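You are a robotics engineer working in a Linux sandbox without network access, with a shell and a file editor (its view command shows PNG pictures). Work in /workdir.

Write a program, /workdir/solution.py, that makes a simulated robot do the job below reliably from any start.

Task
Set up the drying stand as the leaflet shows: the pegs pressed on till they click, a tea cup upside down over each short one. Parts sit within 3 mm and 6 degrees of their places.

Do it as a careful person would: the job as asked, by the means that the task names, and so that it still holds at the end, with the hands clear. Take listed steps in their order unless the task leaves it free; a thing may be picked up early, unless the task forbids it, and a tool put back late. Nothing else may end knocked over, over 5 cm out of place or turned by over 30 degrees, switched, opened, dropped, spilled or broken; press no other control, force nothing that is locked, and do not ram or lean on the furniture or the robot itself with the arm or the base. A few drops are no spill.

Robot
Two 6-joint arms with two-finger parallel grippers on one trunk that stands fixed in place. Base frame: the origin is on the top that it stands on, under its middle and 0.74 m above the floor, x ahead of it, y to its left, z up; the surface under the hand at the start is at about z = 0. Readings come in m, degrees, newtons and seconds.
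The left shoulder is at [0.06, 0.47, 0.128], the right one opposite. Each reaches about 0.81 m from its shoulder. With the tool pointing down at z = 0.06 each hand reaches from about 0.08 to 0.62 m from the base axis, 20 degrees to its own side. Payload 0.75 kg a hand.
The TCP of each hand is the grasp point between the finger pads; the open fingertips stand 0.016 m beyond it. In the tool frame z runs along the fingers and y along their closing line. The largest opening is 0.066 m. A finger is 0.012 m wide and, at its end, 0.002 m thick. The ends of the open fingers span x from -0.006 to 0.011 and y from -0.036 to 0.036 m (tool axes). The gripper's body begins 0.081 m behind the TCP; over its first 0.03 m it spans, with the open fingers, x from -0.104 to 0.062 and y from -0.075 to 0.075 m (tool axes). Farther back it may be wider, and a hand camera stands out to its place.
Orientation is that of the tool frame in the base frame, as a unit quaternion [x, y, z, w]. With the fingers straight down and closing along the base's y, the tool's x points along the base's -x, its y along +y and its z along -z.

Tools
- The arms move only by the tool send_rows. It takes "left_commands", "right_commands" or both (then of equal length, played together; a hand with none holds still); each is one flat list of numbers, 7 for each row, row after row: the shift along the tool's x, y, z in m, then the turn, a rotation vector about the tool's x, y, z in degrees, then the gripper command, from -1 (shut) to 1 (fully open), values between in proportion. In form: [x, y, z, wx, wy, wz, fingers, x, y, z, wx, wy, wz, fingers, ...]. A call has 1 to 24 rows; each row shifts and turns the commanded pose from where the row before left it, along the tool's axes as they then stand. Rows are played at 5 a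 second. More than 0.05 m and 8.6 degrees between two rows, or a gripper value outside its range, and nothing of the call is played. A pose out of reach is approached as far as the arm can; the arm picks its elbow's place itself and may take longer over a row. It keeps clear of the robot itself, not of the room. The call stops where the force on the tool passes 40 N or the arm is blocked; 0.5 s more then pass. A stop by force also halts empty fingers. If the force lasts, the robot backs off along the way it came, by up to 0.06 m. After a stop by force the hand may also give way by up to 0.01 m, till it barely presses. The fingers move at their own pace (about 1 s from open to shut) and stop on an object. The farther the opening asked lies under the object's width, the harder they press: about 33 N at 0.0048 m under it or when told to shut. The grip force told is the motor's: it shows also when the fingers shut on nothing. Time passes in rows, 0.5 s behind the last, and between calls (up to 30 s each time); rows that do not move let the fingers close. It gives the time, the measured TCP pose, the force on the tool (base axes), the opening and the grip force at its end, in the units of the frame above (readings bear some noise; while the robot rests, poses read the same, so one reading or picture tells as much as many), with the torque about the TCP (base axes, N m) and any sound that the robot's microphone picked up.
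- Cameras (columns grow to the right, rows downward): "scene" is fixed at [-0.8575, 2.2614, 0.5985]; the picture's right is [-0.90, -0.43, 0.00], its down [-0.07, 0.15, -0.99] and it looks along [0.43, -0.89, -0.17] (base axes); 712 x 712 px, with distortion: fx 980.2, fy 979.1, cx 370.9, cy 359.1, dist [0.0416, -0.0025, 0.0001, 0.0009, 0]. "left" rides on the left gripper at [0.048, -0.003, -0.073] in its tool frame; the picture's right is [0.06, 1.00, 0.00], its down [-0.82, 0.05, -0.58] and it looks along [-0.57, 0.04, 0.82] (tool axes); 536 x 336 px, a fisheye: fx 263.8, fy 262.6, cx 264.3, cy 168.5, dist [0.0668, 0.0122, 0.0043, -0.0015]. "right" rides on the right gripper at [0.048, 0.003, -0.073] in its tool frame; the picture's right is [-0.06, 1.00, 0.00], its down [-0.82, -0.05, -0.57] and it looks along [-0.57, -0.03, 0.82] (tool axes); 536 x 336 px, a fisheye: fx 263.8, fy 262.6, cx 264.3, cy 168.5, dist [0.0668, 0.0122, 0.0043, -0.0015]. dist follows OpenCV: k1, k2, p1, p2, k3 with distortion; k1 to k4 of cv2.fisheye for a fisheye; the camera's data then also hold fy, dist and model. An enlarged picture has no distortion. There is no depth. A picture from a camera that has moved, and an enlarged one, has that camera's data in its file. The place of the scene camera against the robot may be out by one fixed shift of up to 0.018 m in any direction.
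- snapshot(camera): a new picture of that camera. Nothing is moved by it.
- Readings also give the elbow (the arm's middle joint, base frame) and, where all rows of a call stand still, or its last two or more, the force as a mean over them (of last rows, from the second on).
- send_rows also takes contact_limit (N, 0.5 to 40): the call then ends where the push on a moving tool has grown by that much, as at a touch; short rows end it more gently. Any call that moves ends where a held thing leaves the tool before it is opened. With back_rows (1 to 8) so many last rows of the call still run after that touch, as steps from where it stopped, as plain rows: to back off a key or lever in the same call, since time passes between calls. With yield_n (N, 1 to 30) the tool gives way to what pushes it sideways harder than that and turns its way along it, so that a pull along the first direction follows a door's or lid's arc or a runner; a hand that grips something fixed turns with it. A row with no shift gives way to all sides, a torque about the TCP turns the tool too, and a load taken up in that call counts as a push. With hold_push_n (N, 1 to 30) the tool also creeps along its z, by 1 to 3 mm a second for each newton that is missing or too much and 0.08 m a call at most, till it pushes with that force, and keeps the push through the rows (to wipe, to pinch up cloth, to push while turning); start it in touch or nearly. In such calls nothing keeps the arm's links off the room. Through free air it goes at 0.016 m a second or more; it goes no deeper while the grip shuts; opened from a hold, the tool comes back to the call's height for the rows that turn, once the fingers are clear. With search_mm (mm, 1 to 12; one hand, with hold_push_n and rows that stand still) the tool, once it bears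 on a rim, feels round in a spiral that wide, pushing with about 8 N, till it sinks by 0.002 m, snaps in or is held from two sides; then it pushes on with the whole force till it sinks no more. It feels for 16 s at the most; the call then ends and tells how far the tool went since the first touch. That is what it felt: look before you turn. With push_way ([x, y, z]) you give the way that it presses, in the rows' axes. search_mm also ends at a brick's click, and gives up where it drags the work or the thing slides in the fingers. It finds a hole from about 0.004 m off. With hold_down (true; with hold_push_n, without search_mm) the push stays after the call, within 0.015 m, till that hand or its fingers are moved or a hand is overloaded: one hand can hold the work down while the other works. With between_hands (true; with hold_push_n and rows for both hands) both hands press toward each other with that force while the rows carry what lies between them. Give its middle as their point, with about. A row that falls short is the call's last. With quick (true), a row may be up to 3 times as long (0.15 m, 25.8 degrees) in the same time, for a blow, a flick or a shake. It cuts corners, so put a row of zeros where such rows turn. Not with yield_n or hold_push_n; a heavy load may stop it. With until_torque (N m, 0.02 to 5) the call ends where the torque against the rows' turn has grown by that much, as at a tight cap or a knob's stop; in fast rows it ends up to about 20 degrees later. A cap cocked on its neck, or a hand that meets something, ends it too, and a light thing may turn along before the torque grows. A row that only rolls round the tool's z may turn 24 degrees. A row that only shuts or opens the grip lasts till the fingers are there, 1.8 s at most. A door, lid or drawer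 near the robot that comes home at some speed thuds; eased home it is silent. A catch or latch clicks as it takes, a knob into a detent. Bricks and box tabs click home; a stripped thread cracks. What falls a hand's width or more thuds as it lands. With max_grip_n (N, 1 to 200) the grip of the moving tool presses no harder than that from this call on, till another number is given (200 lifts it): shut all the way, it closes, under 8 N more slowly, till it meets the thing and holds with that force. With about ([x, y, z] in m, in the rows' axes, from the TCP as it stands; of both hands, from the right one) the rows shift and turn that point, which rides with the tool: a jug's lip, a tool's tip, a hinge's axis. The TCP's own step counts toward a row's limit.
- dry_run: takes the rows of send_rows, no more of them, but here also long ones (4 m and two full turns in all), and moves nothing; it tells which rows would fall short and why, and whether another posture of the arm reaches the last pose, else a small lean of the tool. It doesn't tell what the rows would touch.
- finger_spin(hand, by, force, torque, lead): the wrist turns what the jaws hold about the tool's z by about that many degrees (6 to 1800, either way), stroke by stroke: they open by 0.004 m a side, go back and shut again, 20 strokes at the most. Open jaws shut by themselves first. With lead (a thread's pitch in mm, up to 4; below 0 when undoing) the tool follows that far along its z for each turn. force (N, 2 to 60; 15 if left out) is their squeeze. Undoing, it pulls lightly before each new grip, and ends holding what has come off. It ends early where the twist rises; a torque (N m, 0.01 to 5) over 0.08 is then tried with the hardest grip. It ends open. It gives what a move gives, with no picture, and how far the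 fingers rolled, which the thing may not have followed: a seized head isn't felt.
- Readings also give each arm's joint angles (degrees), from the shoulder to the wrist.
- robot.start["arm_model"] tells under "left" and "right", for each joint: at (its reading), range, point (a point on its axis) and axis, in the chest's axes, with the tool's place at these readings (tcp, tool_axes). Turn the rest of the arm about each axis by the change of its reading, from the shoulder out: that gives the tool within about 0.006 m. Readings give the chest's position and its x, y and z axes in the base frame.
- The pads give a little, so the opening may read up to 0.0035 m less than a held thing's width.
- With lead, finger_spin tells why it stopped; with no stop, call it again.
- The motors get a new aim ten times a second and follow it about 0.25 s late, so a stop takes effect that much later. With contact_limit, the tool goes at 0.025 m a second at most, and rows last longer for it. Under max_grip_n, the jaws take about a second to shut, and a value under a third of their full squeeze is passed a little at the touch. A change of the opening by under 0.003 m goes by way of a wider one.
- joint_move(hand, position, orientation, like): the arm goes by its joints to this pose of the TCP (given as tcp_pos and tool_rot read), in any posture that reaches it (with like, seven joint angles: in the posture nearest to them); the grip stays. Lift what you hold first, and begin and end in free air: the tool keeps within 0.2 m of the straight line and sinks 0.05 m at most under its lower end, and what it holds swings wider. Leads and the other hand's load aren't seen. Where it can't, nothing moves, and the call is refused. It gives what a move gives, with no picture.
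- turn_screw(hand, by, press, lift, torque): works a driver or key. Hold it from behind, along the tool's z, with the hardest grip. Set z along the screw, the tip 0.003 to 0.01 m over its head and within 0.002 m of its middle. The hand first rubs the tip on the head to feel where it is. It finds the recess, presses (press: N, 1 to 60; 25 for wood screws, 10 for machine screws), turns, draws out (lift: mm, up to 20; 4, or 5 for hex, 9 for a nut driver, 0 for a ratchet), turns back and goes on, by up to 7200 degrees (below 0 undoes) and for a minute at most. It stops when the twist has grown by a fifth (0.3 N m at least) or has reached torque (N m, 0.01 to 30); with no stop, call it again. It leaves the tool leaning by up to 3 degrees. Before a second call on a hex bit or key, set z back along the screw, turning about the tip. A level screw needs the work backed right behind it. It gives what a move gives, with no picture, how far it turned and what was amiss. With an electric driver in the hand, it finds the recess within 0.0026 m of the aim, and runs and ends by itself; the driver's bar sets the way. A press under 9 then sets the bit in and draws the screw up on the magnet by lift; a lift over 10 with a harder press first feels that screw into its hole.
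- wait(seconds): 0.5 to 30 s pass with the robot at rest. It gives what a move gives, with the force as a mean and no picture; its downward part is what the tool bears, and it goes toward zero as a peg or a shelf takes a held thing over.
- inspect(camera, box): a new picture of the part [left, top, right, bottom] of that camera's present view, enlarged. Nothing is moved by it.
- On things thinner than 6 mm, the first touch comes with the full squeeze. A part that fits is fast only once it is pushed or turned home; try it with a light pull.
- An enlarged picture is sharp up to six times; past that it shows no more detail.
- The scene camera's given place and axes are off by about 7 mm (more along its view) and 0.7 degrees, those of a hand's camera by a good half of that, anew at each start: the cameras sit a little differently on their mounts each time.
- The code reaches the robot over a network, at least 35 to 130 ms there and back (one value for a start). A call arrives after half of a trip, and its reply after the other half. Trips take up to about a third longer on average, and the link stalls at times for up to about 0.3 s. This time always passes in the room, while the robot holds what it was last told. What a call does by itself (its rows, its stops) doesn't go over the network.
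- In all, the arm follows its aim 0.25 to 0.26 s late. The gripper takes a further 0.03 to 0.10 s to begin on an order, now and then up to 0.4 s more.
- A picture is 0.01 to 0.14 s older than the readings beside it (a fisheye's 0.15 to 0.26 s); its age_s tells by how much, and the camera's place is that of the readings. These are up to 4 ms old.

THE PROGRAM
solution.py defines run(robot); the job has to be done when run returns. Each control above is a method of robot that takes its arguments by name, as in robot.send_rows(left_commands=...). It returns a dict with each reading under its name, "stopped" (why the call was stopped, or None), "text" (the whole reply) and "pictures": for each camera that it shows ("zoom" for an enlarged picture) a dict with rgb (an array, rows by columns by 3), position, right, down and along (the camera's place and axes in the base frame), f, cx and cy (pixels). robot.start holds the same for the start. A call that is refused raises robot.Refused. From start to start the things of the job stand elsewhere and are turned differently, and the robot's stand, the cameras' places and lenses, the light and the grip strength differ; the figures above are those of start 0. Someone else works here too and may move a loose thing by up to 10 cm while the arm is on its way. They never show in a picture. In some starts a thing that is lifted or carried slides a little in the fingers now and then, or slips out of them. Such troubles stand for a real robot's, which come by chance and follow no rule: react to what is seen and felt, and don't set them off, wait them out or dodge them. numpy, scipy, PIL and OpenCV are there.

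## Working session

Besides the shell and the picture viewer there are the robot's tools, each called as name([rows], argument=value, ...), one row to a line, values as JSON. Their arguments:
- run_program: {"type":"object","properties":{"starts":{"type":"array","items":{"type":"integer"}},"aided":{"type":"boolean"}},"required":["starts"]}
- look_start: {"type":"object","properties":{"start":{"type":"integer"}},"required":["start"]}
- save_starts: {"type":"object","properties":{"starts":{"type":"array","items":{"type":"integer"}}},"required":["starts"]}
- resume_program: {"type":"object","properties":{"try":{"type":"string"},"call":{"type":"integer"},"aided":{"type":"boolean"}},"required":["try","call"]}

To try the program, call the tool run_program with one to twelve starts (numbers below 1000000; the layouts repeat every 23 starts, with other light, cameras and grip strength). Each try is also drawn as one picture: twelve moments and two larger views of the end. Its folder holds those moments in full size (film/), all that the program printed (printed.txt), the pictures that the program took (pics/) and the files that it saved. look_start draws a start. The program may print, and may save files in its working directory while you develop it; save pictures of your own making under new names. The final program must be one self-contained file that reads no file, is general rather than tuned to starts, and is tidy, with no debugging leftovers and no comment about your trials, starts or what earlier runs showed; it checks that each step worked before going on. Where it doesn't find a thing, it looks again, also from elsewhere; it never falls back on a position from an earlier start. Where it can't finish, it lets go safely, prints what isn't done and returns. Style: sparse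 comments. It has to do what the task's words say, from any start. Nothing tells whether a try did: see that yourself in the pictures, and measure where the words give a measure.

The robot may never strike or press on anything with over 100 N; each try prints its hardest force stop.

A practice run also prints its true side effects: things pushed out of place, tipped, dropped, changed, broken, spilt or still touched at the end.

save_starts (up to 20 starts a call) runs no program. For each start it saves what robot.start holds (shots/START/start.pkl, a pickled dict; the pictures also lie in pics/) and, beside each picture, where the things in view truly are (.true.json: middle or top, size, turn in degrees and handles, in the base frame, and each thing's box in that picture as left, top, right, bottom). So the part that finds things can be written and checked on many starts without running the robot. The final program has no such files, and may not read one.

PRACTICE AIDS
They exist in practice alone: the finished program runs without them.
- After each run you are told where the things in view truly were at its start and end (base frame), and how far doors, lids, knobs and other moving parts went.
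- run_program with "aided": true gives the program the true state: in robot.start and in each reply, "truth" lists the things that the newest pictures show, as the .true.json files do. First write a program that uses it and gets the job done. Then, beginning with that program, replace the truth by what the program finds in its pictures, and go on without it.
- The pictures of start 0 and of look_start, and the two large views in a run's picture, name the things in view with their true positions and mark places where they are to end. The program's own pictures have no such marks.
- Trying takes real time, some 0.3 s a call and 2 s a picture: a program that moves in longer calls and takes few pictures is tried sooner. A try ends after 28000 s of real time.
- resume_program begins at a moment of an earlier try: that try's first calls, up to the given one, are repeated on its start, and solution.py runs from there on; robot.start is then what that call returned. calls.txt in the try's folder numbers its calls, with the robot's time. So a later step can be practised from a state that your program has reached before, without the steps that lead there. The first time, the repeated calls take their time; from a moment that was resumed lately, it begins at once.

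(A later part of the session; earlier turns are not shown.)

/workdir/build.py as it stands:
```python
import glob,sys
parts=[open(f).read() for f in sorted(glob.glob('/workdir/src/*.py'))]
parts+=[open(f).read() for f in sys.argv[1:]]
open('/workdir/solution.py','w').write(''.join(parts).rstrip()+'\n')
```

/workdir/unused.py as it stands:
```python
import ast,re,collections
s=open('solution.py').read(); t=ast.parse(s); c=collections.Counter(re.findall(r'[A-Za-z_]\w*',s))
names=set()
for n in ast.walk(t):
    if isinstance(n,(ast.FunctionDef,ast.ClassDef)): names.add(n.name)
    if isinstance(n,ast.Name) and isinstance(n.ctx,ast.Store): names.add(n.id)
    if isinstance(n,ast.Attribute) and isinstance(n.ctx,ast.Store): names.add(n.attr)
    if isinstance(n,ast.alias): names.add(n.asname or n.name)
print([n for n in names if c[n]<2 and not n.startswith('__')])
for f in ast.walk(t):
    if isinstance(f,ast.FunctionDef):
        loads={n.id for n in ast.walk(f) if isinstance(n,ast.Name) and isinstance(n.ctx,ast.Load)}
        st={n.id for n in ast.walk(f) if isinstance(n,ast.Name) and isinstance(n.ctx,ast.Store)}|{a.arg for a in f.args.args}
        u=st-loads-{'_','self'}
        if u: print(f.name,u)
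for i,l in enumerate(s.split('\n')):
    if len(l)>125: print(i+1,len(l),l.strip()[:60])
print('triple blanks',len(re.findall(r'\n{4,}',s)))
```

```bash
cd /workdir && for s in 0 5 9 12; do grep "PLAN spoon" runs/032_start$s/trace.txt | cut -c1-150; done; python build.py && python unused.py && rm -rf tmp/src_032 && cp -r src tmp/src_032 && wc solution.py && sed -n 1,520p solution.py
```

```text
 PLAN spoon holder right cost 2.8 lean 55 turn 0 [ 0.262 -0.448  0.035] tilt 90 -> None [ 0.34 -0.5   0.  ] 0 530.5
 PLAN spoon holder right cost 0.0 lean 0 turn 0 [ 0.343 -0.501  0.   ] tilt 0 -> 0 [ 0.338 -0.199  0.02 ] 0 561.4
 PLAN spoon holder right cost 2.2 lean -45 turn 0 [ 0.176 -0.29   0.035] tilt 90 -> None [ 0.32 -0.44  0.  ] 0 676.6
 PLAN spoon holder right cost 0.0 lean 0 turn 0 [ 0.32 -0.44 -0.  ] tilt 0 -> 0 [ 0.316 -0.22   0.02 ] 0 706.7
 PLAN spoon holder right cost 2.4 lean -45 turn 0 [ 0.355 -0.355  0.035] tilt 90 -> None [ 0.26 -0.38  0.  ] 0 685.3
 PLAN spoon holder right cost 0.0 lean 0 turn 0 [ 0.261 -0.38  -0.   ] tilt 0 -> 0 [ 0.331 -0.155  0.02 ] 0 717.1
 PLAN spoon holder right cost 2.2 lean 45 turn 0 [ 0.247 -0.429  0.035] tilt 90 -> None [ 0.24 -0.34  0.  ] 0 579.0
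 PLAN spoon holder right cost 0.0 lean 0 turn 0 [ 0.241 -0.338 -0.   ] tilt 0 -> 0 [ 0.319 -0.13   0.02 ] 0 612.3
[]
triple blanks 0
 1913 11781 91073 solution.py
"""Sets up the drying stand with the two hand cameras.

The hands look the table over, which gives the arms' true geometry, the slab, the parts and the obstacles.
Each part is then taken, measured in the hand, let down gently into its place and checked there.
Whenever something is not as expected, the hand is cleared and the table is looked over anew.
"""
import copy
from collections import namedtuple
from contextlib import suppress
from functools import lru_cache
from itertools import permutations, product

import cv2
import numpy as np
from scipy.spatial.transform import Rotation

MM = 0.001
DEG = np.pi / 180
UP = np.array([0.0, 0.0, 1.0])
HANDS = ("left", "right")


def rot(vector):
    return cv2.Rodrigues(np.asarray(vector, float))[0]


def rotvec(matrix):
    return Rotation.from_matrix(matrix).as_rotvec()


def rot_x(a):
    c, s = np.cos(a), np.sin(a)
    return np.array([[1, 0, 0], [0, c, -s], [0, s, c]])


def rot_y(a):
    c, s = np.cos(a), np.sin(a)
    return np.array([[c, 0, s], [0, 1, 0], [-s, 0, c]])


def rot_z(a):
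    c, s = np.cos(a), np.sin(a)
    return np.array([[c, -s, 0], [s, c, 0], [0, 0, 1]])


def norm(v):
    return float(np.linalg.norm(v))


class Pose:
    def __init__(self, p=(0, 0, 0), R=None):
        self.p = np.array(p, float)
        self.R = np.eye(3) if R is None else R

    def __mul__(self, other):
        return Pose(self.p + self.R @ other.p, self.R @ other.R)

    def __call__(self, points):
        return np.asarray(points) @ self.R.T + self.p

    def inv(self):
        return Pose(-self.R.T @ self.p, self.R.T)

    def moved(self, x=0.0, y=0.0, z=0.0):
        return Pose(self.p + (x, y, z), self.R)

    def plus(self, d):
        return Pose(self.p + d[:3], rot(d[3:]) @ self.R)

    def minus(self, other):
        return np.r_[self.p - other.p, rotvec(self.R @ other.R.T)]

    @property
    def yaw(self):
        return np.arctan2(self.R[1, 0], self.R[0, 0])

    @property
    def tilt(self):
        return np.arccos(np.clip(self.R[2, 2], -1, 1))


def standing(x, y, yaw=0.0, z=0.0):
    return Pose((x, y, z), rot_z(yaw))


def tool_axes(heading, lean=0.0, roll=0.0):
    """Fingers down, the camera looking toward heading, the tips leaning that way."""
    return rot_z(heading) @ rot_y(-lean) @ rot_x(roll) @ np.diag([-1.0, 1.0, -1.0])


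# ---------------------------------------------------------------- kinematics

UPPER_ARM = np.array([0.05955, 0.0, 0.3])
FOREARM = 0.3
WRIST_TO_TCP = 0.1997
LINK_TO_TOOL = np.array([[0, 0, 1.0], [0, 1, 0], [-1, 0, 0]])
FULL_REACH = norm(UPPER_ARM) + FOREARM


def chain(shoulder, q):
    """The tool's pose, and a point on and the direction of each joint's axis."""
    waist = rot_z(q[0])
    upper = waist @ rot_y(q[1])
    fore = upper @ rot_y(q[2])
    elbow = shoulder + upper @ UPPER_ARM
    wrist = elbow + fore[:, 0] * FOREARM
    hand = fore @ rot_x(q[3]) @ rot_y(q[4])
    tool = Pose(wrist + hand[:, 0] * WRIST_TO_TCP, hand @ rot_x(q[5]) @ LINK_TO_TOOL)
    points = np.array([shoulder, shoulder, elbow, wrist, wrist, wrist])
    axes = np.array([UP, upper[:, 1], upper[:, 1], fore[:, 0], hand[:, 1], hand[:, 0]])
    return tool, points, axes


def stretch(shoulder, tool):
    return norm(tool.p - tool.R[:, 2] * WRIST_TO_TCP - shoulder)


def joints_for(shoulder, tool):
    link = tool.R @ LINK_TO_TOOL.T
    w = tool.p - link[:, 0] * WRIST_TO_TCP - shoulder
    a, r = norm(UPPER_ARM), np.hypot(w[0], w[1])
    d = min(norm(w), FULL_REACH - 1e-5)
    rise = np.arctan2(w[2], r) + np.arccos(np.clip((a * a + d * d - FOREARM**2) / (2 * a * d), -1, 1))
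    q0 = np.arctan2(w[1], w[0])
    q1 = np.arctan2(UPPER_ARM[2], UPPER_ARM[0]) - rise
    q2 = -np.arctan2(w[2] - a * np.sin(rise), r - a * np.cos(rise)) - q1
    m = (rot_z(q0) @ rot_y(q1 + q2)).T @ link
    return np.array([q0, q1, q2, np.arctan2(m[1, 0], -m[2, 0]),
                     np.arccos(np.clip(m[0, 0], -1, 1)), np.arctan2(m[0, 1], m[0, 2])])


# ------------------------------------------------------------------ pictures

WOOD = np.array([130.0, 110.0, 80.0])


def white_balance(pictures):
    """Channel gains that give the table top its usual colour."""
    f = np.vstack([p["rgb"][::2, ::2].reshape(-1, 3) for p in pictures]).astype("f4")
    r, g, b = f.T
    wood = f[(r > 1.3 * b) & (r > 45) & (g < r) & (g > 1.1 * b) & (r < 1.5 * g)]
    if len(wood) < 200:
        return np.ones(3)
    return WOOD / (np.median(wood / wood[:, 1:2], 0) * np.median(wood[:, 1]))


def camera_reading(picture):
    axes = np.array([picture["right"], picture["down"], picture["along"]], float).T
    return Pose(picture["position"], Rotation.from_matrix(axes).as_matrix())


def sample(image, uv):
    uv = uv.astype("f4")
    flat = uv.ndim == 2
    out = cv2.remap(image, uv[None] if flat else uv, None, cv2.INTER_LINEAR, borderMode=cv2.BORDER_REPLICATE)
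    return out[0] if flat else out


def ramp(x, zero, one):
    return np.clip((x - zero) / (one - zero), 0, 1)


class View:
    """A white-balanced picture with its lens and the camera's pose."""

    def __init__(self, picture, gain, pose):
        self.rgb = (picture["rgb"] * gain).astype("f4")
        self.size = np.array(self.rgb.shape[1::-1])
        self.focal = np.array([picture["f"], picture.get("fy", picture["f"])])
        self.centre = np.array([picture["cx"], picture["cy"]])
        self.fisheye = picture.get("model") == "fisheye"
        self.k = np.array(picture["dist"], float) if self.fisheye else None
        self.pose = pose
        self.hidden = np.zeros(self.rgb.shape[:2], np.uint8)
        self.unmasked = None

    def _bend(self, t):
        s, k = t * t, self.k
        return 1 + s * (k[0] + s * (k[1] + s * (k[2] + s * k[3])))

    def lens(self, q):
        if self.fisheye:
            r = np.hypot(q[..., 0], q[..., 1]) + 1e-12
            t = np.minimum(np.arctan2(r, q[..., 2]), 1.6)
            return q[..., :2] * (t * self._bend(t) / r)[..., None] * self.focal + self.centre
        return q[..., :2] / np.maximum(q[..., 2:], 1e-3) * self.focal + self.centre

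    def project(self, points):
        return self.lens((points - self.pose.p) @ self.pose.R)

    def inside(self, uv, margin=2):
        return ((uv > margin) & (uv < self.size - 1 - margin)).all(-1)

    def visible(self, uv, margin=2):
        return self.inside(uv, margin) & (sample(self.hidden, uv) == 0)

    def paint(self, pieces, pose, grow=0, onto=None):
        """Mask of convex pieces standing at pose."""
        mask = np.zeros_like(self.hidden)
        to_camera = self.pose.inv() * pose
        for piece in pieces:
            q = to_camera(piece)
            if q[:, 2].max() < 0.01:
                continue
            ring = q[hull_of(q)[0]]
            steps = np.linspace(0, 1, 7 if len(ring) < 24 else 2)[:-1, None]
            line = ring[:, None] + (np.roll(ring, -1, 0) - ring)[:, None] * steps
            uv = np.clip(self.lens(line.reshape(-1, 3)), -20000, 20000)
            cv2.fillPoly(mask, [np.round(uv * 8).astype(np.int32)], 1, shift=3)
        if grow:
            mask = cv2.dilate(mask, np.ones((2 * grow + 1, 2 * grow + 1), np.uint8))
        return mask if onto is None else mask | onto

    def without(self, things):
        """The same picture with those things masked."""
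        view = copy.copy(self)
        view.unmasked = self.unmasked or self
        for thing in things:
            if self.inside(self.project(thing.pose.p), -150):
                view.hidden = self.paint(thing.kind.pieces + thing.kind.wires, thing.pose, 2, view.hidden)
        return view

    def colour(self, name):
        return colour_map(self.unmasked or self, name)


@lru_cache(maxsize=28)
def colour_map(view, name):
    """How much each pixel looks like that material, from 0 to 1."""
    r, g, b = cv2.split(cv2.GaussianBlur(view.rgb, (0, 0), 0.7) + 3)
    if name == "gray":
        return (r + g + b) / 3
    red, blue = np.log(r / g), np.log(b / g)
    return MATERIALS[name](cold=blue - red, green=-red - 0.6 * blue - 0.025, blue=blue, light=g)


MATERIALS = {
    "green": lambda cold, green, blue, light: (
        ramp(green, 0.05, 0.13) * ramp(green, 0.5, 0.4) * ramp(blue, -0.03, -0.09) * ramp(light, 25, 38)),
    "teal": lambda cold, green, blue, light: ramp(green, 0.2, 0.45) * ramp(blue, 0.2, 0.1) * ramp(light, 18, 28),
    "glossy teal": lambda cold, green, blue, light: ramp(green, 0.07, 0.22) * ramp(blue, 0.12, 0.04) * ramp(light, 18, 28),
    "orange": lambda cold, green, blue, light: ramp(cold, -0.75, -1.05) * ramp(light, 12, 20),
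    "white": lambda cold, green, blue, light: (
        ramp(cold, -0.3, -0.15) * ramp(green, 0.13, 0.07) * ramp(light, 40, 55)
        * np.maximum(ramp(cold, 0.14, 0.08), ramp(light, 100, 125))),
    "pale": lambda cold, green, blue, light: (
        ramp(cold, -0.42, -0.24) * ramp(green, 0.13, 0.07) * ramp(light, 30, 45)
        * np.maximum(ramp(cold, 0.16, 0.1), ramp(light, 100, 125))),
    "stone": lambda cold, green, blue, light: (
        ramp(cold, -0.12, 0.05) * ramp(green, 0.25, 0.15) * ramp(light, 24, 34) * ramp(light, 125, 105)),
    "wood": lambda cold, green, blue, light: (
        ramp(cold, -0.2, -0.32) * ramp(green, 0.13, 0.07) * ramp(cold, -1.0, -0.8) * ramp(light, 25, 35)),
    "other": lambda **pixels: 1 - MATERIALS["wood"](**pixels),
}


def hull_of(q, toward=None):
    """Indices of the outline of camera-frame points, and all of them on a plane that faces the camera."""
    z = q.mean(0) if toward is None else toward
    z = z / norm(z)
    x = np.array([z[2], 0, -z[0]]) / (np.hypot(z[0], z[2]) + 1e-9)
    y = np.array([z[1] * x[2], z[2] * x[0] - z[0] * x[2], -z[1] * x[0]])
    flat = np.stack([q @ x, q @ y], -1) / np.maximum(q @ z, 1e-3)[:, None]
    return cv2.convexHull(flat.astype("f4"), returnPoints=False)[:, 0], flat


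def outline(pieces, to_camera, count):
    """Points on the silhouette of a union of convex pieces, with their tangents."""
    toward = to_camera(np.vstack(pieces).mean(0))
    rings = []
    for piece in pieces:
        index, flat = hull_of(to_camera(piece), toward)
        a = flat[index]
        edge = np.roll(a, -1, 0) - a
        rings.append((piece[index], a, edge, np.linalg.norm(edge, axis=1) + 1e-12))
    whole = np.vstack([ring[1] for ring in rings]).astype("f4")
    step = cv2.arcLength(cv2.convexHull(whole), True) / count
    points, tangents = [], []
    for i, (corner, a, edge, length) in enumerate(rings):
        ends = np.cumsum(length)
        s = np.arange(step / 2, ends[-1], step)
        k = np.searchsorted(ends, s)
        t = (1 - (ends[k] - s) / length[k])[:, None]
        out = edge[k][:, ::-1] * (1, -1) / length[k, None]
        probe = a[k] + edge[k] * t + out * step * 0.05
        free = np.ones(len(s), bool)
        for j, (_, b, other, _) in enumerate(rings):
            if j != i:
                d = probe[:, None] - b
                free &= (other[:, 0] * d[..., 1] - other[:, 1] * d[..., 0]).min(1) < 0
        along = (np.roll(corner, -1, 0) - corner)[k]
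        points.append((corner[k] + along * t)[free])
        tangents.append((along / np.linalg.norm(along, axis=1, keepdims=True))[free])
    return np.vstack(points), np.vstack(tangents)


def edge_frames(view, to_camera, points, tangents):
    """Pixels of edge points, with the edge's direction and its outward normal there."""
    uv = view.lens(to_camera(points))
    t = view.lens(to_camera(points + tangents * 1e-4)) - uv
    t /= np.linalg.norm(t, axis=1, keepdims=True) + 1e-12
    return uv, t, t[:, ::-1] * (1, -1)


def profiles(image, uv, t, n, offsets):
    line = uv[:, None] + n[:, None] * offsets[..., None]
    return sum(sample(image, line + t[:, None] * k) for k in (-1, 0, 1)) / 3


def best_peak(score, offsets):
    i = np.clip(score.argmax(1), 1, score.shape[1] - 2)
    rows = np.arange(len(score))
    a, b, c = score[rows, i - 1], score[rows, i], score[rows, i + 1]
    fine = np.clip(0.5 * (a - c) / np.minimum(a - 2 * b + c, -1e-6), -1, 1)
    return offsets[i] + fine * (offsets[1] - offsets[0]), np.where((b >= a) & (b >= c), b, 0)


def rim_marks(view, to_camera, points, normals, reach):
    """Where thin white rims show in a picture: model points, pixels and normals."""
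    offsets = np.arange(-reach, reach + 0.01, 0.5)[None]
    gray = view.colour("gray")
    uv, t, n = edge_frames(view, to_camera, points, np.cross(UP, normals))
    width = np.abs(((view.lens(to_camera(points + normals * 0.003)) - uv) * n).sum(1))
    width = np.maximum(width, 2.5)[:, None]
    top = sum(profiles(gray, uv, t, n, offsets + width * k) for k in (-0.2, 0, 0.2)) / 3
    a, b = (profiles(gray, uv, t, n, offsets + width * k) for k in (-0.9, 0.9))
    shift, height = best_peak(top - (a + b) / 2, offsets[0])
    at = uv + n * shift[:, None]
    sides = np.maximum(sample(gray, at + n * width), sample(gray, at - n * width))
    good = (height > 14) & (sample(gray, at) > sides + 8) & view.visible(at, 4) & (sample(view.colour("white"), at) > 0.5)
    return points[good], at[good], n[good]


def solve_pose(residuals, pose, prior, prior_info, rounds=4):
    """Robust Gauss-Newton on a pose; residuals come in standard deviations."""
    for _ in range(rounds):
        r = residuals(pose)
        jac = np.array([residuals(pose.plus(d)) - r for d in np.eye(6) * 1e-6]).T / 1e-6
        w = 1 / (1 + (r / 1.5) ** 2)
        info = jac.T @ (jac * w[:, None])
        pose = pose.plus(-np.linalg.solve(info + prior_info, jac.T @ (w * r) + prior_info @ pose.minus(prior)))
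    return pose, info, residuals(pose)


def spread(*sigmas):
    return np.diag(1 / np.square(np.array(sigmas, float)))


# ------------------------------------------------------------------ the hand

FULL_OPENING = 0.066
# Cross-sections of a finger: z, x from, x to, y from and y to beyond half the opening, in mm.
FINGER = [(15, -2.5, 9, 0, 2.5), (-42, -19, 21, 4, 34)]
FINGER_ROOT = [(-41, -19, 21, 4, 42), (-48, -22, 28.5, 4, 42), (-62, -26, 30, 5, 42), (-81, -30, 22, 6, 42)]


def section_corners(sections, opening, side):
    return np.array([(x * MM, side * (opening / 2 + y * MM), z * MM)
                     for z, x0, x1, y0, y1 in sections for x in (x0, x1) for y in (y0, y1)])


def finger_pieces(opening):
    return [section_corners(s, opening, side) for s in (FINGER, FINGER_ROOT) for side in (1, -1)]


@lru_cache(maxsize=16)
def finger_points(opening):
    """Points over both fingers' surfaces, closer together toward the tips."""
    tip, base = np.array(FINGER, float)
    sections = [tip + (base - tip) * t for t in (0, 0.1, 0.2, 0.33, 0.47, 0.62, 0.8)] + FINGER_ROOT
    points = [(x * MM, opening / 2 + y * MM, z * MM) for z, x0, x1, y0, y1 in sections
              for x in (x0, (x0 + x1) / 2, x1) for y in (y0, (y0 + y1) / 2, y1)]
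    return np.vstack([points, np.multiply(points, (1, -1, 1))])


def lattice(*axes):
    return np.stack(np.meshgrid(*axes, indexing="ij"), -1).reshape(-1, len(axes))


BODY_POINTS = np.vstack([
    lattice(np.linspace(-0.104, 0.062, 9), np.linspace(-0.075, 0.075, 8), [-0.081]),
    lattice(np.linspace(-0.104, 0.062, 5), [-0.08, -0.03, 0.03, 0.08], [-0.11, -0.14]),
    lattice([0.04, 0.065], [-0.022, 0, 0.022], [-0.062]),
    lattice([-0.045, 0.045], [-0.04, 0.04], [-0.18, -0.22])])


# ------------------------------------------------------------------ the slab

SLAB_HALF = (0.09, 0.16)
SLAB_TOP = 0.02
SLAB_ROUND = 0.003
FRAME_TOP = 0.0277
STUD_TOP = 0.032
STUDS = [(0.048, 0.117 - 0.078 * i) for i in range(4)]
TALL_STUD = (-0.042, -0.122)
HOOP_FRAMES = [(-0.042, 0.128 - 0.036 * i) for i in range(4)]
HOLDER_FRAME = (-0.042, -0.046)
FRAMES = [(*c, 0.035, 0.011) for c in HOOP_FRAMES] + [(*HOLDER_FRAME, 0.038, 0.031)]


def rectangle(x, y, a, b, z, step, inset):
    """Points along a rectangle's sides and their outward normals."""
    points, normals = [], []
    for s in (1, -1):
        for t in np.linspace(inset - a, a - inset, 2 + int(2 * (a - inset) / step)):
            points.append((x + t, y + s * b, z))
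            normals.append((0, s, 0))
        for t in np.linspace(inset - b, b - inset, 2 + int(2 * (b - inset) / step)):
            points.append((x + s * a, y + t, z))
            normals.append((s, 0, 0))
    return np.array(points), np.array(normals, float)


RIMS, RIM_NORMALS = (np.vstack(v) for v in zip(*(rectangle(*f, FRAME_TOP, 0.007, 0.007) for f in FRAMES)))
EDGES, EDGE_NORMALS = rectangle(0, 0, *np.subtract(SLAB_HALF, SLAB_ROUND), 0.015, 0.006, 0.008)


def spot_slab(view):
    """A rough pose of the slab from the pattern of its white frames, and how well it matches."""
    cell = 0.002
    xs, ys = np.arange(0.1, 0.7, cell), np.arange(-0.55, 0.3, cell)
    grid = np.stack(np.broadcast_arrays(xs[:, None], ys[None], FRAME_TOP), -1)
    uv = view.project(grid)
    seen = view.visible(uv)
    gray = sample(view.colour("gray"), uv)
    stone = cv2.blur(sample(view.colour("stone"), uv) * seen, (11, 11))
    ridge = ramp(gray - cv2.morphologyEx(gray, cv2.MORPH_OPEN, np.ones((5, 5))), 5, 45) * seen * (stone > 0.3)
    ridge = cv2.GaussianBlur(ridge.astype("f4"), (0, 0), 1)
    wood = (sample(view.colour("wood"), uv) * seen).astype("f4")
    signs = np.array([(1, 1), (1, -1), (-1, -1), (-1, 1)])
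    best = (-np.inf,)
    for yaw in np.arange(-21, 22, 3) * DEG:
        for scale in (0.94, 1.0, 1.06):
            def corners(x, y, a, b):
                p = (signs * (a, b) + (x, y)) @ rot_z(yaw)[:2, :2].T * scale / cell
                return [np.round((p[:, ::-1] + (100, 75)) * 16).astype(np.int32)]
            lines, body = np.zeros((2, 150, 200), "f4")
            for frame in FRAMES:
                cv2.polylines(lines, corners(*frame), True, 1, 1, shift=4)
            cv2.fillPoly(body, corners(0, 0, *SLAB_HALF), 1, shift=4)
            lines = cv2.GaussianBlur(lines, (0, 0), 1)
            lines -= cv2.GaussianBlur(lines, (0, 0), 4)
            score = (cv2.matchTemplate(ridge, lines, cv2.TM_CCORR) / scale
                     - 0.01 * cv2.matchTemplate(wood, body, cv2.TM_CCORR))
            _, top, _, (j, i) = cv2.minMaxLoc(score)
            if top > best[0]:
                best = (top, standing(xs[i + 75], ys[j + 100], yaw), scale)
    top, slab, scale = best
    seen_at = view.project(slab(RIMS * (scale, scale, 1)))
    keep = view.inside(seen_at)
    start = slab.inv() * view.pose
    camera = solve_pose(lambda c: (view.lens(c.inv()(RIMS[keep])) - seen_at[keep]).ravel() / 10, start, start,
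                        spread(1, 1, 1, 0.03, 0.03, 0.03))[0]
    return camera, top


def slab_marks(view, camera, reach):
    """The frames' rims and the slab's far edges in the picture: model points, pixels and normals."""
    to_camera = camera.inv()
    offsets = np.arange(-reach, reach + 0.01, 0.5)[None]
    ray = EDGES - camera.p
    ahead = (ray * EDGE_NORMALS).sum(1, keepdims=True)
    touch = EDGE_NORMALS * -ray[:, 2:] + UP * ahead
    points = EDGES + SLAB_ROUND * touch / np.linalg.norm(touch, axis=1, keepdims=True)
    uv, t, n = edge_frames(view, to_camera, points, np.cross(EDGE_NORMALS, UP))
    n *= np.sign(((view.lens(to_camera(points + EDGE_NORMALS * 1e-3)) - uv) * n).sum(1, keepdims=True))
    warm = view.rgb[..., 0] - 0.5 * view.rgb[..., 2]
    shift, height = best_peak(profiles(warm, uv, t, n, offsets + 1) - profiles(warm, uv, t, n, offsets - 1), offsets[0])
    at = uv + n * shift[:, None]
    good = ((height > 6) & (ahead[:, 0] > 0.005) & view.visible(at, 5)
            & (sample(view.colour("stone"), at - 4 * n) > 0.5) & (sample(view.colour("wood"), at + 3.5 * n) > 0.5))
    rims = rim_marks(view, to_camera, RIMS, RIM_NORMALS, reach)
    return [np.vstack(v) for v in zip(rims, (points[good], at[good], n[good]))]


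def track_slab(view, prior, prior_info, reaches=(6, 4, 2.5, 2)):
    """The camera's pose in the slab's frame, the picture's information on it and the number of marks that fit."""
    camera, info, fitting = prior, np.zeros((6, 6)), 0
    for reach in reaches:
        points, at, n = slab_marks(view, camera, reach)
        if len(points) < 8:
            return prior, np.zeros((6, 6)), 0
        sigma = max(0.4, reach / 5)
        camera, info, r = solve_pose(lambda c: ((view.lens(c.inv()(points)) - at) * n).sum(1) / sigma,
                                     camera, prior, prior_info, 3)
        fitting = int((np.abs(r) < 1.5).sum())
    return camera, info, fitting


# --------------------------------------------------------------- calibration

ARM_SPREAD = np.r_[np.array([2, 1, 1, 3, 3, 3]) * DEG, [3 * MM] * 3, [0.4 * DEG] * 3,
                   1 * MM, 1 * MM, 1.5 * MM, 0.25 * DEG, 0.25 * DEG]
READING_NOISE = np.diag(np.square([0.25 * MM] * 3 + [0.06 * DEG] * 3))


class Kinematics:
    """One arm's true geometry: joint zeros, the camera's mount and the seat of its base."""

    def __init__(self, shoulder, mount):
        self.shoulder = shoulder
        self.given_mount = mount
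        self.set(np.zeros(len(ARM_SPREAD)))

    def set(self, errors):
        self.errors = errors
        self.zeros = errors[:6]
        self.mount = self.given_mount.plus(errors[6:12])
        tip = rot((*errors[15:17], 0))
        self.base = Pose(self.shoulder + errors[12:15] - tip @ self.shoulder, tip)

    def tool(self, q):
        return self.base * chain(self.shoulder, q + self.zeros)[0]

    def camera(self, q):
        return self.tool(q) * self.mount

    def joints(self, tool):
        return joints_for(self.shoulder, self.base.inv() * tool) - self.zeros
```

```bash
cd /workdir && sed -n 520,1000p solution.py
```

```text
    def joints_of(self, picture):
        return joints_for(self.shoulder, camera_reading(picture) * self.given_mount.inv())


class Calibration:
    """Fits both arms' errors and the slab's pose to the hand cameras' sightings of the slab."""

    def __init__(self, kinematics):
        self.kinematics = kinematics
        self.sightings = []
        self.slab = None

    def add(self, hand, q, camera, info):
        if self.slab is None:
            rough = self.kinematics[hand].camera(q) * camera.inv()
            self.slab = standing(*rough.p[:2], rough.yaw)
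        self.sightings.append((hand, q, camera, np.linalg.inv(np.linalg.inv(info + np.eye(6)) + READING_NOISE)))

    def _set(self, x):
        n = len(ARM_SPREAD)
        for i, hand in enumerate(HANDS):
            self.kinematics[hand].set(x[i * n:(i + 1) * n])
        self.slab = standing(*x[-3:])

    def _misfits(self, x):
        self._set(x)
        to_slab = self.slab.inv()
        return np.array([(to_slab * self.kinematics[hand].camera(q)).minus(camera)
                         for hand, q, camera, _ in self.sightings])

    def solve(self):
        """Returns each sighting's misfit as a chi-square."""
        x = np.r_[(*(self.kinematics[hand].errors for hand in HANDS), self.slab.p[:2], self.slab.yaw)]
        prior = np.diag(np.r_[np.tile(ARM_SPREAD, 2) ** -2, 0, 0, 0])
        weights = np.array([s[3] for s in self.sightings])
        for softness in (1e6, 1e4, 300, 30, 30):
            r = self._misfits(x)
            jac = np.stack([self._misfits(x + d) - r for d in np.eye(len(x)) * 1e-6], -1) / 1e-6
            chi = np.einsum("ni,nij,nj->n", r, weights, r)
            weighted = np.einsum("nik,nij->nkj", jac, weights / (1 + chi / softness)[:, None, None])
            normal = np.einsum("nkj,njl->kl", weighted, jac) + prior
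            x = x - np.linalg.solve(normal, np.einsum("nkj,nj->k", weighted, r) + prior @ x)
        r = self._misfits(x)
        return np.einsum("ni,nij,nj->n", r, weights, r)


class HandView(View):
    """A hand camera's picture, placed by the arm's joint angles, with the fingers masked."""

    def __init__(self, picture, gain, hand, kinematics, q, opening):
        super().__init__(picture, gain, None)
        self.hand, self.kinematics, self.q, self.opening = hand, kinematics, q, opening
        self.aimed = chain(kinematics.shoulder, q)[0] * kinematics.given_mount
        self.aimed = self.aimed.inv() * camera_reading(picture)
        self.place()

    def place(self):
        self.tool = self.kinematics.tool(self.q)
        self.pose = self.tool * self.kinematics.mount * self.aimed
        self.hidden = self.paint(finger_pieces(self.opening), self.tool, 2 + int(self.focal[0] / 200))


def calibrate(views, kinematics):
    """Sets the arms' errors; returns the slab's pose and how many pictures of each hand agree with it."""
    fit = Calibration(kinematics)
    for hand in HANDS:
        spotted = sorted(((*spot_slab(view), view) for view in views if view.hand == hand), key=lambda s: -s[1])
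        for camera, score, view in spotted[:5]:
            camera, info, marks = track_slab(view, camera, spread(*[0.03] * 3, *[0.1] * 3))
            if score > max(35, 0.55 * spotted[0][1]) and marks > 80:
                fit.add(hand, view.q, camera, info)
    for reaches in ((6, 4, 2.5, 2), (4, 2.5, 2), (2.5, 2), None):
        if not fit.sightings:
            return None, dict.fromkeys(HANDS, 0)
        misfits = fit.solve()
        for view in views:
            view.place()
        if reaches is None:
            return fit.slab, {hand: sum(s[0] == hand and m < 60 for s, m in zip(fit.sightings, misfits)) for hand in HANDS}
        fit.sightings = []
        for view in views:
            camera, info, marks = track_slab(view, fit.slab.inv() * view.pose, spread(*[0.01] * 3, *[0.03] * 3), reaches)
            if marks > 70:
                fit.add(view.hand, view.q, camera, info)


# ------------------------------------------------------------------ the parts

def turned(*profile):
    """A convex body of revolution from (radius, height) pairs in mm."""
    a = np.linspace(0, 2 * np.pi, 48, endpoint=False)
    return np.vstack([np.c_[r * np.cos(a), r * np.sin(a), np.full(len(a), z)] for r, z in profile]) * MM


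def block(a, b, low, high, corner, bevel):
    """A box with rounded upright corners and bevelled edges, from half sizes and heights in mm."""
    angle = np.linspace(0, np.pi / 2, 5)
    rings = [(low, bevel), (low + 0.3 * bevel, 0.3 * bevel), (low + bevel, 0),
             (high - bevel, 0), (high - 0.3 * bevel, 0.3 * bevel), (high, bevel)]
    return np.array([(sx * (a - corner + (corner - less) * np.cos(t)), sy * (b - corner + (corner - less) * np.sin(t)), z)
                     for z, less in rings for sx in (1, -1) for sy in (1, -1) for t in angle]) * MM


def plate(thickness, *profile):
    """An upright plate from (half width, height) pairs in mm."""
    return np.array([(sx * a, sy * thickness / 2, z) for a, z in profile for sx in (1, -1) for sy in (1, -1)]) * MM


def rod(a, b, radius):
    return np.vstack([np.add(end, radius * np.vstack([np.eye(3), -np.eye(3)])) for end in (a, b)]) * MM


class Kind:
    """A sort of thing: its colour, the convex pieces that show it, and upright boxes (mm) that hold it."""

    def __init__(self, name, material, pieces, boxes, core, period=0.0, foot=0.0, count=1):
        self.name, self.material, self.pieces = name, material, pieces
        self.seated, self.wires = pieces, []
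        self.boxes = np.array(boxes) * MM
        self.core = UP * core * MM
        self.period, self.foot, self.count = period, foot, count
        self.height = self.boxes[:, 3].max()
        ring = np.array([(np.cos(t), np.sin(t)) for t in np.arange(12) * 30 * DEG]).round(6)
        lows = [0, *self.boxes[:-1, 3]]
        self.points = np.array([(*(np.sign(d) * (a - corner, b - corner) + d * corner), z)
                                for (a, b, corner, top), low in zip(self.boxes, lows)
                                for z in np.linspace(low, top, 2 + int((top - low) / 0.025)) for d in ring])


def peg_kind(name, material, height, rim, count):
    pieces = [turned((19.7, rim), (19.7, 2.7), (11, 11)), turned((10, 11), (7, 17)),
              turned((7, 11), (7, height - 5), (4, height))]
    return Kind(name, material, pieces, [(19.5, 19.5, 19.5, 5), (15, 15, 15, 13), (8, 8, 8, height)], 6, count=count)


PEG = peg_kind("short peg", "white", 48, 1.0, 4)
TALL_PEG = peg_kind("tall peg", "orange", 110, 0, 1)
CUP = Kind("cup", "green", [turned((27, 0), (26, 20), (24.5, 36), (22.3, 51.5), (18, 60))],
           [(27, 27, 27, 36), (24.5, 24.5, 24.5, 60)], 30, count=4)
HOOP = Kind("hoop", "teal", [block(32, 8, 0, 12, 2, 1)], [(32, 8, 2, 12), (25.5, 2.5, 2.5, 75)], 7, np.pi, count=4)
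HOLDER = Kind("spoon holder", "pale", [block(35, 28, 0, 70, 6, 1.8)], [(35, 28, 6, 70)], 35, np.pi)
DIVIDER = Kind("divider", "glossy teal",
               [plate(3, (20.3, 0), (24.3, 4), (24.3, 66)), plate(3, (18, 60), (18, 83), (16.5, 86.5), (13, 88))],
               [(24.3, 1.5, 1.5, 66), (18, 1.5, 1.5, 88)], 45, np.pi, foot=0.006)
WIRE = [(-23, 0, 12), (-23, 0, 58), (-15, 0, 70), (0, 0, 73), (15, 0, 70), (23, 0, 58), (23, 0, 12)]
HOOP.wires = [rod(a, b, 3) for a, b in zip(WIRE, WIRE[1:])]
HOOP.seated = [block(32, 8, 9, 12, 2, 1)]
HOLDER.seated = [block(35, 28, 12, 70, 6, 1.8)]
DIVIDER.seated = [plate(3, (18, 68), (18, 83), (16.5, 86.5), (13, 88))]
KINDS = (CUP, TALL_PEG, HOOP, DIVIDER, HOLDER, PEG)


class Thing:
    def __init__(self, kind, pose):
        self.kind, self.pose = kind, pose
        self.place = None


def part_marks(view, pieces, material, pose, reach):
    """Where a part's outline shows in a picture: model points, pixels, normals, and how many were in sight."""
    to_camera = view.pose.inv() * pose
    points, tangents = outline(pieces, to_camera, 140)
    uv, t, n = edge_frames(view, to_camera, points, tangents)
    seen = view.visible(uv, 3)
    if seen.sum() < 4:
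        return np.zeros((0, 3)), np.zeros((0, 2)), np.zeros((0, 2)), 0
    points, uv, t, n = points[seen], uv[seen], t[seen], n[seen]
    scale = view.focal[0] / norm(to_camera(points.mean(0)))
    reach = max(1.5, reach * scale)
    offsets = np.arange(-reach - 0.5, reach + 0.6, 0.5)[None]
    likeness = view.colour(material)
    step = np.linalg.norm(profiles(view.rgb, uv, t, n, offsets + 0.8) - profiles(view.rgb, uv, t, n, offsets - 0.8), axis=2)
    inner, outer = (profiles(likeness, uv, t, n, offsets + k)
                    for k in (-max(2, 1.2 * MM * scale), max(2.5, 0.8 * MM * scale)))
    gate = ramp(inner - outer, 0.1, 0.6)
    shift, height = best_peak(step * gate * (1 - 0.3 * (offsets / reach) ** 2), offsets[0])
    at = uv + n * shift[:, None]
    good = (height > 5) & view.visible(at, 3)
    return points[good], at[good], n[good], len(points)


def fit_part(views, pieces, material, prior, prior_info, reaches=(4 * MM, 2 * MM, MM)):
    """A part's pose from its outlines, their information on it, and per view the marks that fit and those in sight."""
    pose, info, tally = prior, np.zeros((6, 6)), np.zeros((len(views), 2))
    for reach in reaches:
        marks = [part_marks(view, pieces, material, pose, reach) for view in views]
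        if sum(len(m[0]) for m in marks) < 8:
            return prior, np.zeros((6, 6)), np.array([(0, m[3]) for m in marks]).reshape(-1, 2)
        sigmas = [max(0.5, max(reach / 4, 0.3 * MM) * view.focal[0] / norm(view.pose.p - pose.p)) for view in views]

        def misfit(p):
            return np.concatenate([((view.project(p(points)) - at) * n).sum(1) / sigma
                                   for view, (points, at, n, _), sigma in zip(views, marks, sigmas)])
        pose, info, r = solve_pose(misfit, pose, prior, prior_info, 3)
        each = np.split(np.abs(r) < 2, np.cumsum([len(m[0]) for m in marks])[:-1])
        tally = np.array([(e.sum(), m[3]) for e, m in zip(each, marks)])
    return pose, info, tally


ON_TABLE = spread(0.02, 0.02, 0.03 * MM, 0.02 * DEG, 0.02 * DEG, 0.5)
ASKEW = spread(0.02, 0.02, 3 * MM, 5 * DEG, 5 * DEG, 0.5)
TUMBLED = spread(0.02, 0.02, 8 * MM, 15 * DEG, 15 * DEG, 15 * DEG)
TOPPLED = 20 * DEG
# Tilts and turns in degrees in which a fallen part may rest; in the first it lies flat.
TUMBLES = {CUP: [(tilt, 0) for tilt in (95, 180, 72, 50, 25, 122, 150)], HOLDER: [(90, 90), (65, 90), (25, 90), (25, 0)]}


def tipped(kind, tilt, turn=0.0, level=0.0):
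    """A part turned, then tilted toward x, with its core over the origin and its lowest point at that level."""
    R = rot_y(tilt) @ rot_z(turn)
    return Pose((-R[0] @ kind.core, 0, level - (np.vstack(kind.pieces) @ R[2]).min()), R)


def rests_of(kind, level):
    """How a part may have come to rest on the table or on the slab, and how freely it may differ from that."""
    upright = (Pose(UP * (level + 0.004)), ASKEW) if level else (Pose(UP * kind.foot), ON_TABLE)
    return [upright] + [(tipped(kind, tilt * DEG, turn * DEG, level), TUMBLED) for tilt, turn in TUMBLES.get(kind, [])]


MOUTH = lattice(np.arange(-30, 31, 3), np.arange(-24, 25, 3), [70]).reshape(21, 17, 3) * MM
HOLLOW = 0.07


def relief(views, holder):
    """How uneven the shading is where the holder's mouth should be; a closed face shows less than HOLLOW."""
    bumps = []
    for view in views:
        eye, uv = holder.inv()(view.pose.p) - UP * HOLDER.height, view.project(holder(MOUTH))
        if eye[2] > 0.3 * norm(eye):
            seen = cv2.erode(view.visible(uv).astype(np.uint8), np.ones((3, 3)), borderValue=0)
            bumps.extend(np.abs(cv2.Laplacian(np.log(sample(view.colour("gray"), uv)), -1))[seen > 0])
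    return np.percentile(bumps, 75) if len(bumps) > 100 else HOLLOW


def by_its_mouth(views, holder):
    """Of the four poses that give the holder the same outline, the one that has its mouth right."""
    poses = [holder * Pose(HOLDER.core, rot_y(i * 90 * DEG)) * Pose(-HOLDER.core) for i in range(4)]
    return max(poses, key=lambda pose: relief(views, pose) * (1 + 0.3 * pose.R[2, 2]))


# ------------------------------------------------------------------ obstacles
# An obstacle is an upright box with round corners: x, y, yaw, half length, half width, corner, top, slope of the top.

HOLDER_WALLS = np.array([(0, 0, 35, 28, 55), (33.5, 0, 1.5, 28, 70), (-33.5, 0, 1.5, 28, 70),
                         (0, 25, 35, 3, 70), (0, -25, 35, 3, 70)]) * MM


def boxes_of(kind, pose):
    if pose.tilt < 10 * DEG and kind is HOLDER:
        return np.array([(*pose((x, y, 0))[:2], pose.yaw, a, b, 0, pose.p[2] + top, 0) for x, y, a, b, top in HOLDER_WALLS])
    if pose.tilt < 10 * DEG:
        return np.array([(*pose.p[:2], pose.yaw, a, b, corner, pose.p[2] + top, 0) for a, b, corner, top in kind.boxes])
    points = pose(kind.points)
    return box_round(points[:, :2], points[:, 2].max())


def box_round(points, top, corner=0.0):
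    centre, size, angle = cv2.minAreaRect(points.astype("f4"))
    half = np.divide(size, 2)
    return np.array([(*centre, angle * DEG, *half, min(corner, *half), top, 0)])


def clearance(boxes, points, each=False):
    """Each point's distance from the nearest box, or from each."""
    x, y, yaw, a, b, corner, top, slope = np.asarray(boxes, "f4").T[:, :, None]
    px, py, pz = np.asarray(points, "f4").T
    c, s = np.cos(yaw), np.sin(yaw)
    along = (px - x) * c + (py - y) * s
    u, v = np.abs(along) - a + corner, np.abs((py - y) * c - (px - x) * s) - b + corner
    side = np.hypot(np.maximum(u, 0), np.maximum(v, 0)) + np.minimum(np.maximum(u, v), 0) - corner
    over = (pz - top - slope * along) / np.hypot(1, slope)
    apart = np.where((side > 0) & (over > 0) & (slope == 0), np.hypot(side, over), np.maximum(side, over))
    return apart if each else apart.min(0)


# ------------------------------------------------------------- finding things

CELL = 0.004
TABLE = np.array([(-0.068, -0.8), (0.8, 0.6)])
CELLS = lattice(*(np.arange(a, b, CELL) for a, b in TABLE.T))
FLOOR = np.c_[CELLS, np.zeros(len(CELLS))]
CELLS_SHAPE = tuple(len(np.unique(c)) for c in CELLS.T)


def likeness_map(views, material, z):
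    """For each cell of the table, the share of the pictures that show that material at height z; and their number."""
    points = np.c_[CELLS, np.full(len(CELLS), z)].astype("f4")
    total, weight = np.zeros((2, *CELLS_SHAPE), "f4")
    for view in views:
        ray = (points - view.pose.p.astype("f4")).reshape(*CELLS_SHAPE, 3)
        uv = view.lens(ray @ view.pose.R.astype("f4"))
        w = view.visible(uv) * ramp(np.hypot(ray[..., 0], ray[..., 1]), 0.55, 0.3)
        total += sample(view.colour(material), uv) * w
        weight += w
    return total / (weight + 0.1), weight


def views_of(views, point, most=7):
    sees = [v for v in views if norm(v.pose.p - point) < 0.55 and v.visible(v.project(point[None]), 5)[0]]
    return sorted(sees, key=lambda v: norm(v.pose.p - point))[:most]


def match(views, kind, rest, place, span=0.015):
    """The pose near place whose outlines best part the thing's colour from the rest, and that contrast."""
    period = kind.period if np.sin(rest.tilt) < 0.1 else 2 * np.pi
    steps = np.arange(-span, span + 1e-6, 0.003)
    shifts = lattice(steps, steps, [0])
    maps = [(cv2.dilate(v.colour(kind.material), np.ones((3, 3))), v.colour(kind.material)) for v in views]
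    best = (0.0, standing(*place) * rest)
    for yaw in np.arange(0, period or 1e-6, 12 * DEG):
        pose = standing(*place, yaw) * rest
        total, count = np.zeros((2, len(shifts)))
        for view, (grown, plain) in zip(views, maps):
            to_camera = view.pose.inv() * pose
            points, tangents = outline(kind.pieces, to_camera, 40)
            n = edge_frames(view, to_camera, points, tangents)[2] * view.focal[0] * 0.003 / norm(to_camera.p)
            uv = view.project(pose(points) + shifts[:, None])
            seen = view.visible(uv + n)
            total += ((sample(grown, uv - 0.6 * n) - sample(plain, uv + 1.2 * n)) * seen).sum(1)
            count += seen.sum(1)
        score = total / (count + 15)
        if score.max() > best[0]:
            best = (score.max(), pose.moved(*shifts[score.argmax()]))
    return best


def examine(views, kind, rests, place):
    """The pose near place that suits the pictures best, of those in which a part may rest, and how well it does."""
    best = (0.0, None)
    for rest, freedom in rests:
        contrast, pose = match(views, kind, rest, place)
        if contrast > 0.2 and norm(pose(kind.core)[:2] - place) > 0.013:
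            contrast, pose = match(views, kind, rest, pose(kind.core)[:2])
        for _ in range(3 if freedom is TUMBLED else 1):
            pose, _, tally = fit_part(views, kind.pieces, kind.material, pose, freedom)
        quality = (contrast + tally[:, 0].sum() / (tally[:, 1].sum() + 40)) / 2 - 0.05 * (freedom is TUMBLED)
        if quality > best[0]:
            best = (quality, pose)
        if best[0] > 0.72:
            break
    return best


def find(views, kind, level, allowed, known):
    """The poses of the parts of a kind, other than the known ones, that rest at a level among the allowed cells."""
    rests, z = rests_of(kind, level), level + kind.foot + kind.core[2]
    likely = likeness_map(views, kind.material, z)[0] ** 2 * allowed.reshape(CELLS_SHAPE)
    size = np.clip(kind.boxes[0, 0] / 3 / CELL, 1.5, 3)
    found, open_cells, count = [], allowed.copy(), kind.count - len(known)
    for _ in range(count + 7):
        peaks = cv2.GaussianBlur(likely, (0, 0), size).ravel() * open_cells
        if len(found) == count or peaks.max() < 0.04:
            break
        place = CELLS[peaks.argmax()]
        quality, pose = examine(views_of(views, np.r_[place, z]), kind, rests, place)
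        open_cells &= np.linalg.norm(CELLS - place, axis=1) > 0.015
        if quality > 0.5 and all(norm(pose(kind.core) - other(kind.core)) > 0.015 for other in found + known):
            found.append(pose)
            likely[(clearance(boxes_of(kind, pose), FLOOR) < 0.012).reshape(CELLS_SHAPE)] = 0
    return found


# ------------------------------------------------------------------- the room

ROBOT_BOXES = np.array([(0, side * 0.47, 0, 0.168, 0.106, 0.085, 0.025, 0) for side in (1, -1)]
                       + [(0.06, side * 0.47, 0, 0.065, 0.065, 0.06, 0.17, 0) for side in (1, -1)]
                       + [(0, 0, 0, 0.058, 0.058, 0.058, 0.045, 0), (-0.015, 0, 0, 0.055, 0.04, 0.035, 0.7, 0)])
LEAFLET_DEPTH, LEAFLET_HEIGHT = 0.146, 0.265
FOREIGN_HEIGHT = 0.115


def slab_boxes(slab):
    local = ([(0, 0, *SLAB_HALF, SLAB_ROUND, SLAB_TOP)]
             + [(x, y, a + 0.0015, b + 0.0015, 0.002, FRAME_TOP) for x, y, a, b in FRAMES]
             + [(*stud, 0.005, 0.005, 0.005, STUD_TOP) for stud in STUDS + [TALL_STUD]])
    return np.array([(*slab((x, y, 0))[:2], slab.yaw, *rest, 0) for x, y, *rest in local])


def patches(mask):
    count, labels = cv2.connectedComponents(mask.astype(np.uint8))
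    return [CELLS[labels.ravel() == i] for i in range(1, count)]


def within(boxes, margin):
    return np.any([clearance([box], FLOOR) < margin for box in boxes], 0)


def leaflet_boxes(cells):
    """A leaflet that leans back from the front edge of its footprint."""
    ys = np.unique(cells[:, 1])
    front = np.array([cells[cells[:, 1] == y, 0].min() for y in ys]) - CELL / 2
    part = np.abs(front - np.median(front)) < 0.025
    part[:3] = part[-3:] = False
    yaw = -np.arctan(np.polyfit(ys[part], front[part], 1)[0]) if part.sum() > 25 else 0.0
    turned_cells = cells @ rot_z(yaw)[:2, :2]
    edge = np.median((np.c_[front, ys] @ rot_z(yaw)[:2, :2])[:, 0])
    middle, half = turned_cells[:, 1].min() + np.ptp(turned_cells[:, 1]) / 2, np.ptp(turned_cells[:, 1]) / 2 + CELL
    d, h = LEAFLET_DEPTH / 2, LEAFLET_HEIGHT
    return [(*(rot_z(yaw) @ (edge + x, middle, 0))[:2], yaw, d, half, 0, top, slope)
            for x, top, slope in ((d, h / 2, h / LEAFLET_DEPTH), (3 * d, h, 0))]


def ground(views):
    """Which cells of the table are taken, and which are bare."""
    share, weight = likeness_map(views, "other", 0.003)
    taken = share * (weight + 0.1) / (weight + 1e-6) > 0.85
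    return taken & (weight > 0.3), ~taken & (weight > 0.3)


def find_room(views, slab):
    """Boxes for the walls, the robot, the leaflets and other large things."""
    taken, bare = ground(views)
    xs, ys = (np.unique(c) for c in CELLS.T)
    back = xs[bare[:, (ys > -0.6) & (ys < 0.35)].mean(1) > 0.1].max()
    right = ys[bare[(xs > 0.15) & (xs < 0.65)].mean(0) > 0.2].min()
    boxes = [(back + 0.2, 0, 0, 0.2, 2, 0, 2, 0), (0, right - 0.2, 0, 2, 0.2, 0, 2, 0), *ROBOT_BOXES]
    taken &= ~within([*boxes, slab_boxes(slab)[0]], 0.008).reshape(CELLS_SHAPE)
    gapless = cv2.morphologyEx(taken.astype(np.uint8), cv2.MORPH_CLOSE, np.ones((3, 3)))
    for cells in patches(cv2.morphologyEx(gapless, cv2.MORPH_OPEN, np.ones((23, 23)), borderValue=0)):
        if cells[:, 0].max() > back - 0.1:
            boxes += leaflet_boxes(cells)
        else:
            boxes += list(box_round(cells, FOREIGN_HEIGHT))
    return np.array(boxes)


def boxes_over(cells, top):
    """Boxes that cover a patch closely."""
    box = box_round(cells, top, 0.015)[0]
    if len(cells) * CELL**2 > 2.9 * box[3] * box[4] or box[3:5].max() < 0.04:
        return [box]
    along = cells[:, np.ptp(cells, axis=0).argmax()]
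    return [box for side in (1, -1) for box in boxes_over(cells[side * (along - along.mean()) < 2 * CELL], top)]


def find_foreign(views, known):
    """Boxes for whatever else stands on the table. The chrome tap mirrors the wood: only its dome stands out."""
    open_cells = (~within(known, 0.012) & (CELLS[:, 0] > 0.03)).reshape(CELLS_SHAPE)
    by_wall = CELLS[within(known[:1], 0.12), 0].min()
    boxes = [box for cells in patches(ground(views)[0] & open_cells) if len(cells) > 20
             for box in boxes_over(cells, LEAFLET_HEIGHT if cells[:, 0].max() > by_wall else FOREIGN_HEIGHT)]
    open_cells &= ~within([*known, *boxes], 0.015).reshape(CELLS_SHAPE) & (CELLS[:, 1] > 0.1).reshape(CELLS_SHAPE)
    domes = cv2.GaussianBlur((likeness_map(views, "other", 0.032)[0] * open_cells) ** 2, (0, 0), 1.5)
    if domes.max() > 0.4:
        x, y = CELLS[domes.argmax()]
        boxes += [(x, y, 0, 0.02, 0.02, 0.02, 0.04, 0), (x + 0.033, y, 0, 0.043, 0.013, 0.01, 0.156, 0)]
    return np.reshape(boxes, (-1, 8))


def stand_box(divider):
    return (*divider.p[:2], divider.yaw, 0.021, 0.026, 0.002, 0.021, 0)


# ------------------------------------------------------------------- the arms

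JOINT_LOW = np.array([-170, -90, -78, -80, 12, -165]) * DEG
JOINT_HIGH = np.array([170, 66, 72, 80, 120, 165]) * DEG
JOINT_SPARE = 4 * DEG
STIFFNESS = np.array([43, 265, 227, 78, 37, 10.4])
USEFUL_REACH = 0.585
# The robot won't let its fingers, taken as open, into a cylinder round the arm's foot.
GUARD_RADIUS, GUARD_TOP = 0.11, 0.09
FINE_JOINTS = [0, 3, 4, 5]
TOUCH = 8.0
ENTERED = 0.0035


class Trouble(Exception):
    """Something is not as expected, and the table has to be looked over anew."""


def eased(count):
    return (1 - np.cos(np.linspace(0, np.pi, count + 1)[1:])) / 2


def sag_and_play(q):
    """How far each joint's aim must lie from the joint to bear gravity, and how much more to overcome friction."""
    tool, points, axes = chain(np.zeros(3), q)
    masses = ((0.6, points[2], 2), (0.6, points[3], 3), (0.9, tool((0, 0, -0.11)), 6))
    load = sum(mass * ((at - points)[:, 0] * axes[:, 1] - (at - points)[:, 1] * axes[:, 0]) * (np.arange(6) < joints)
```

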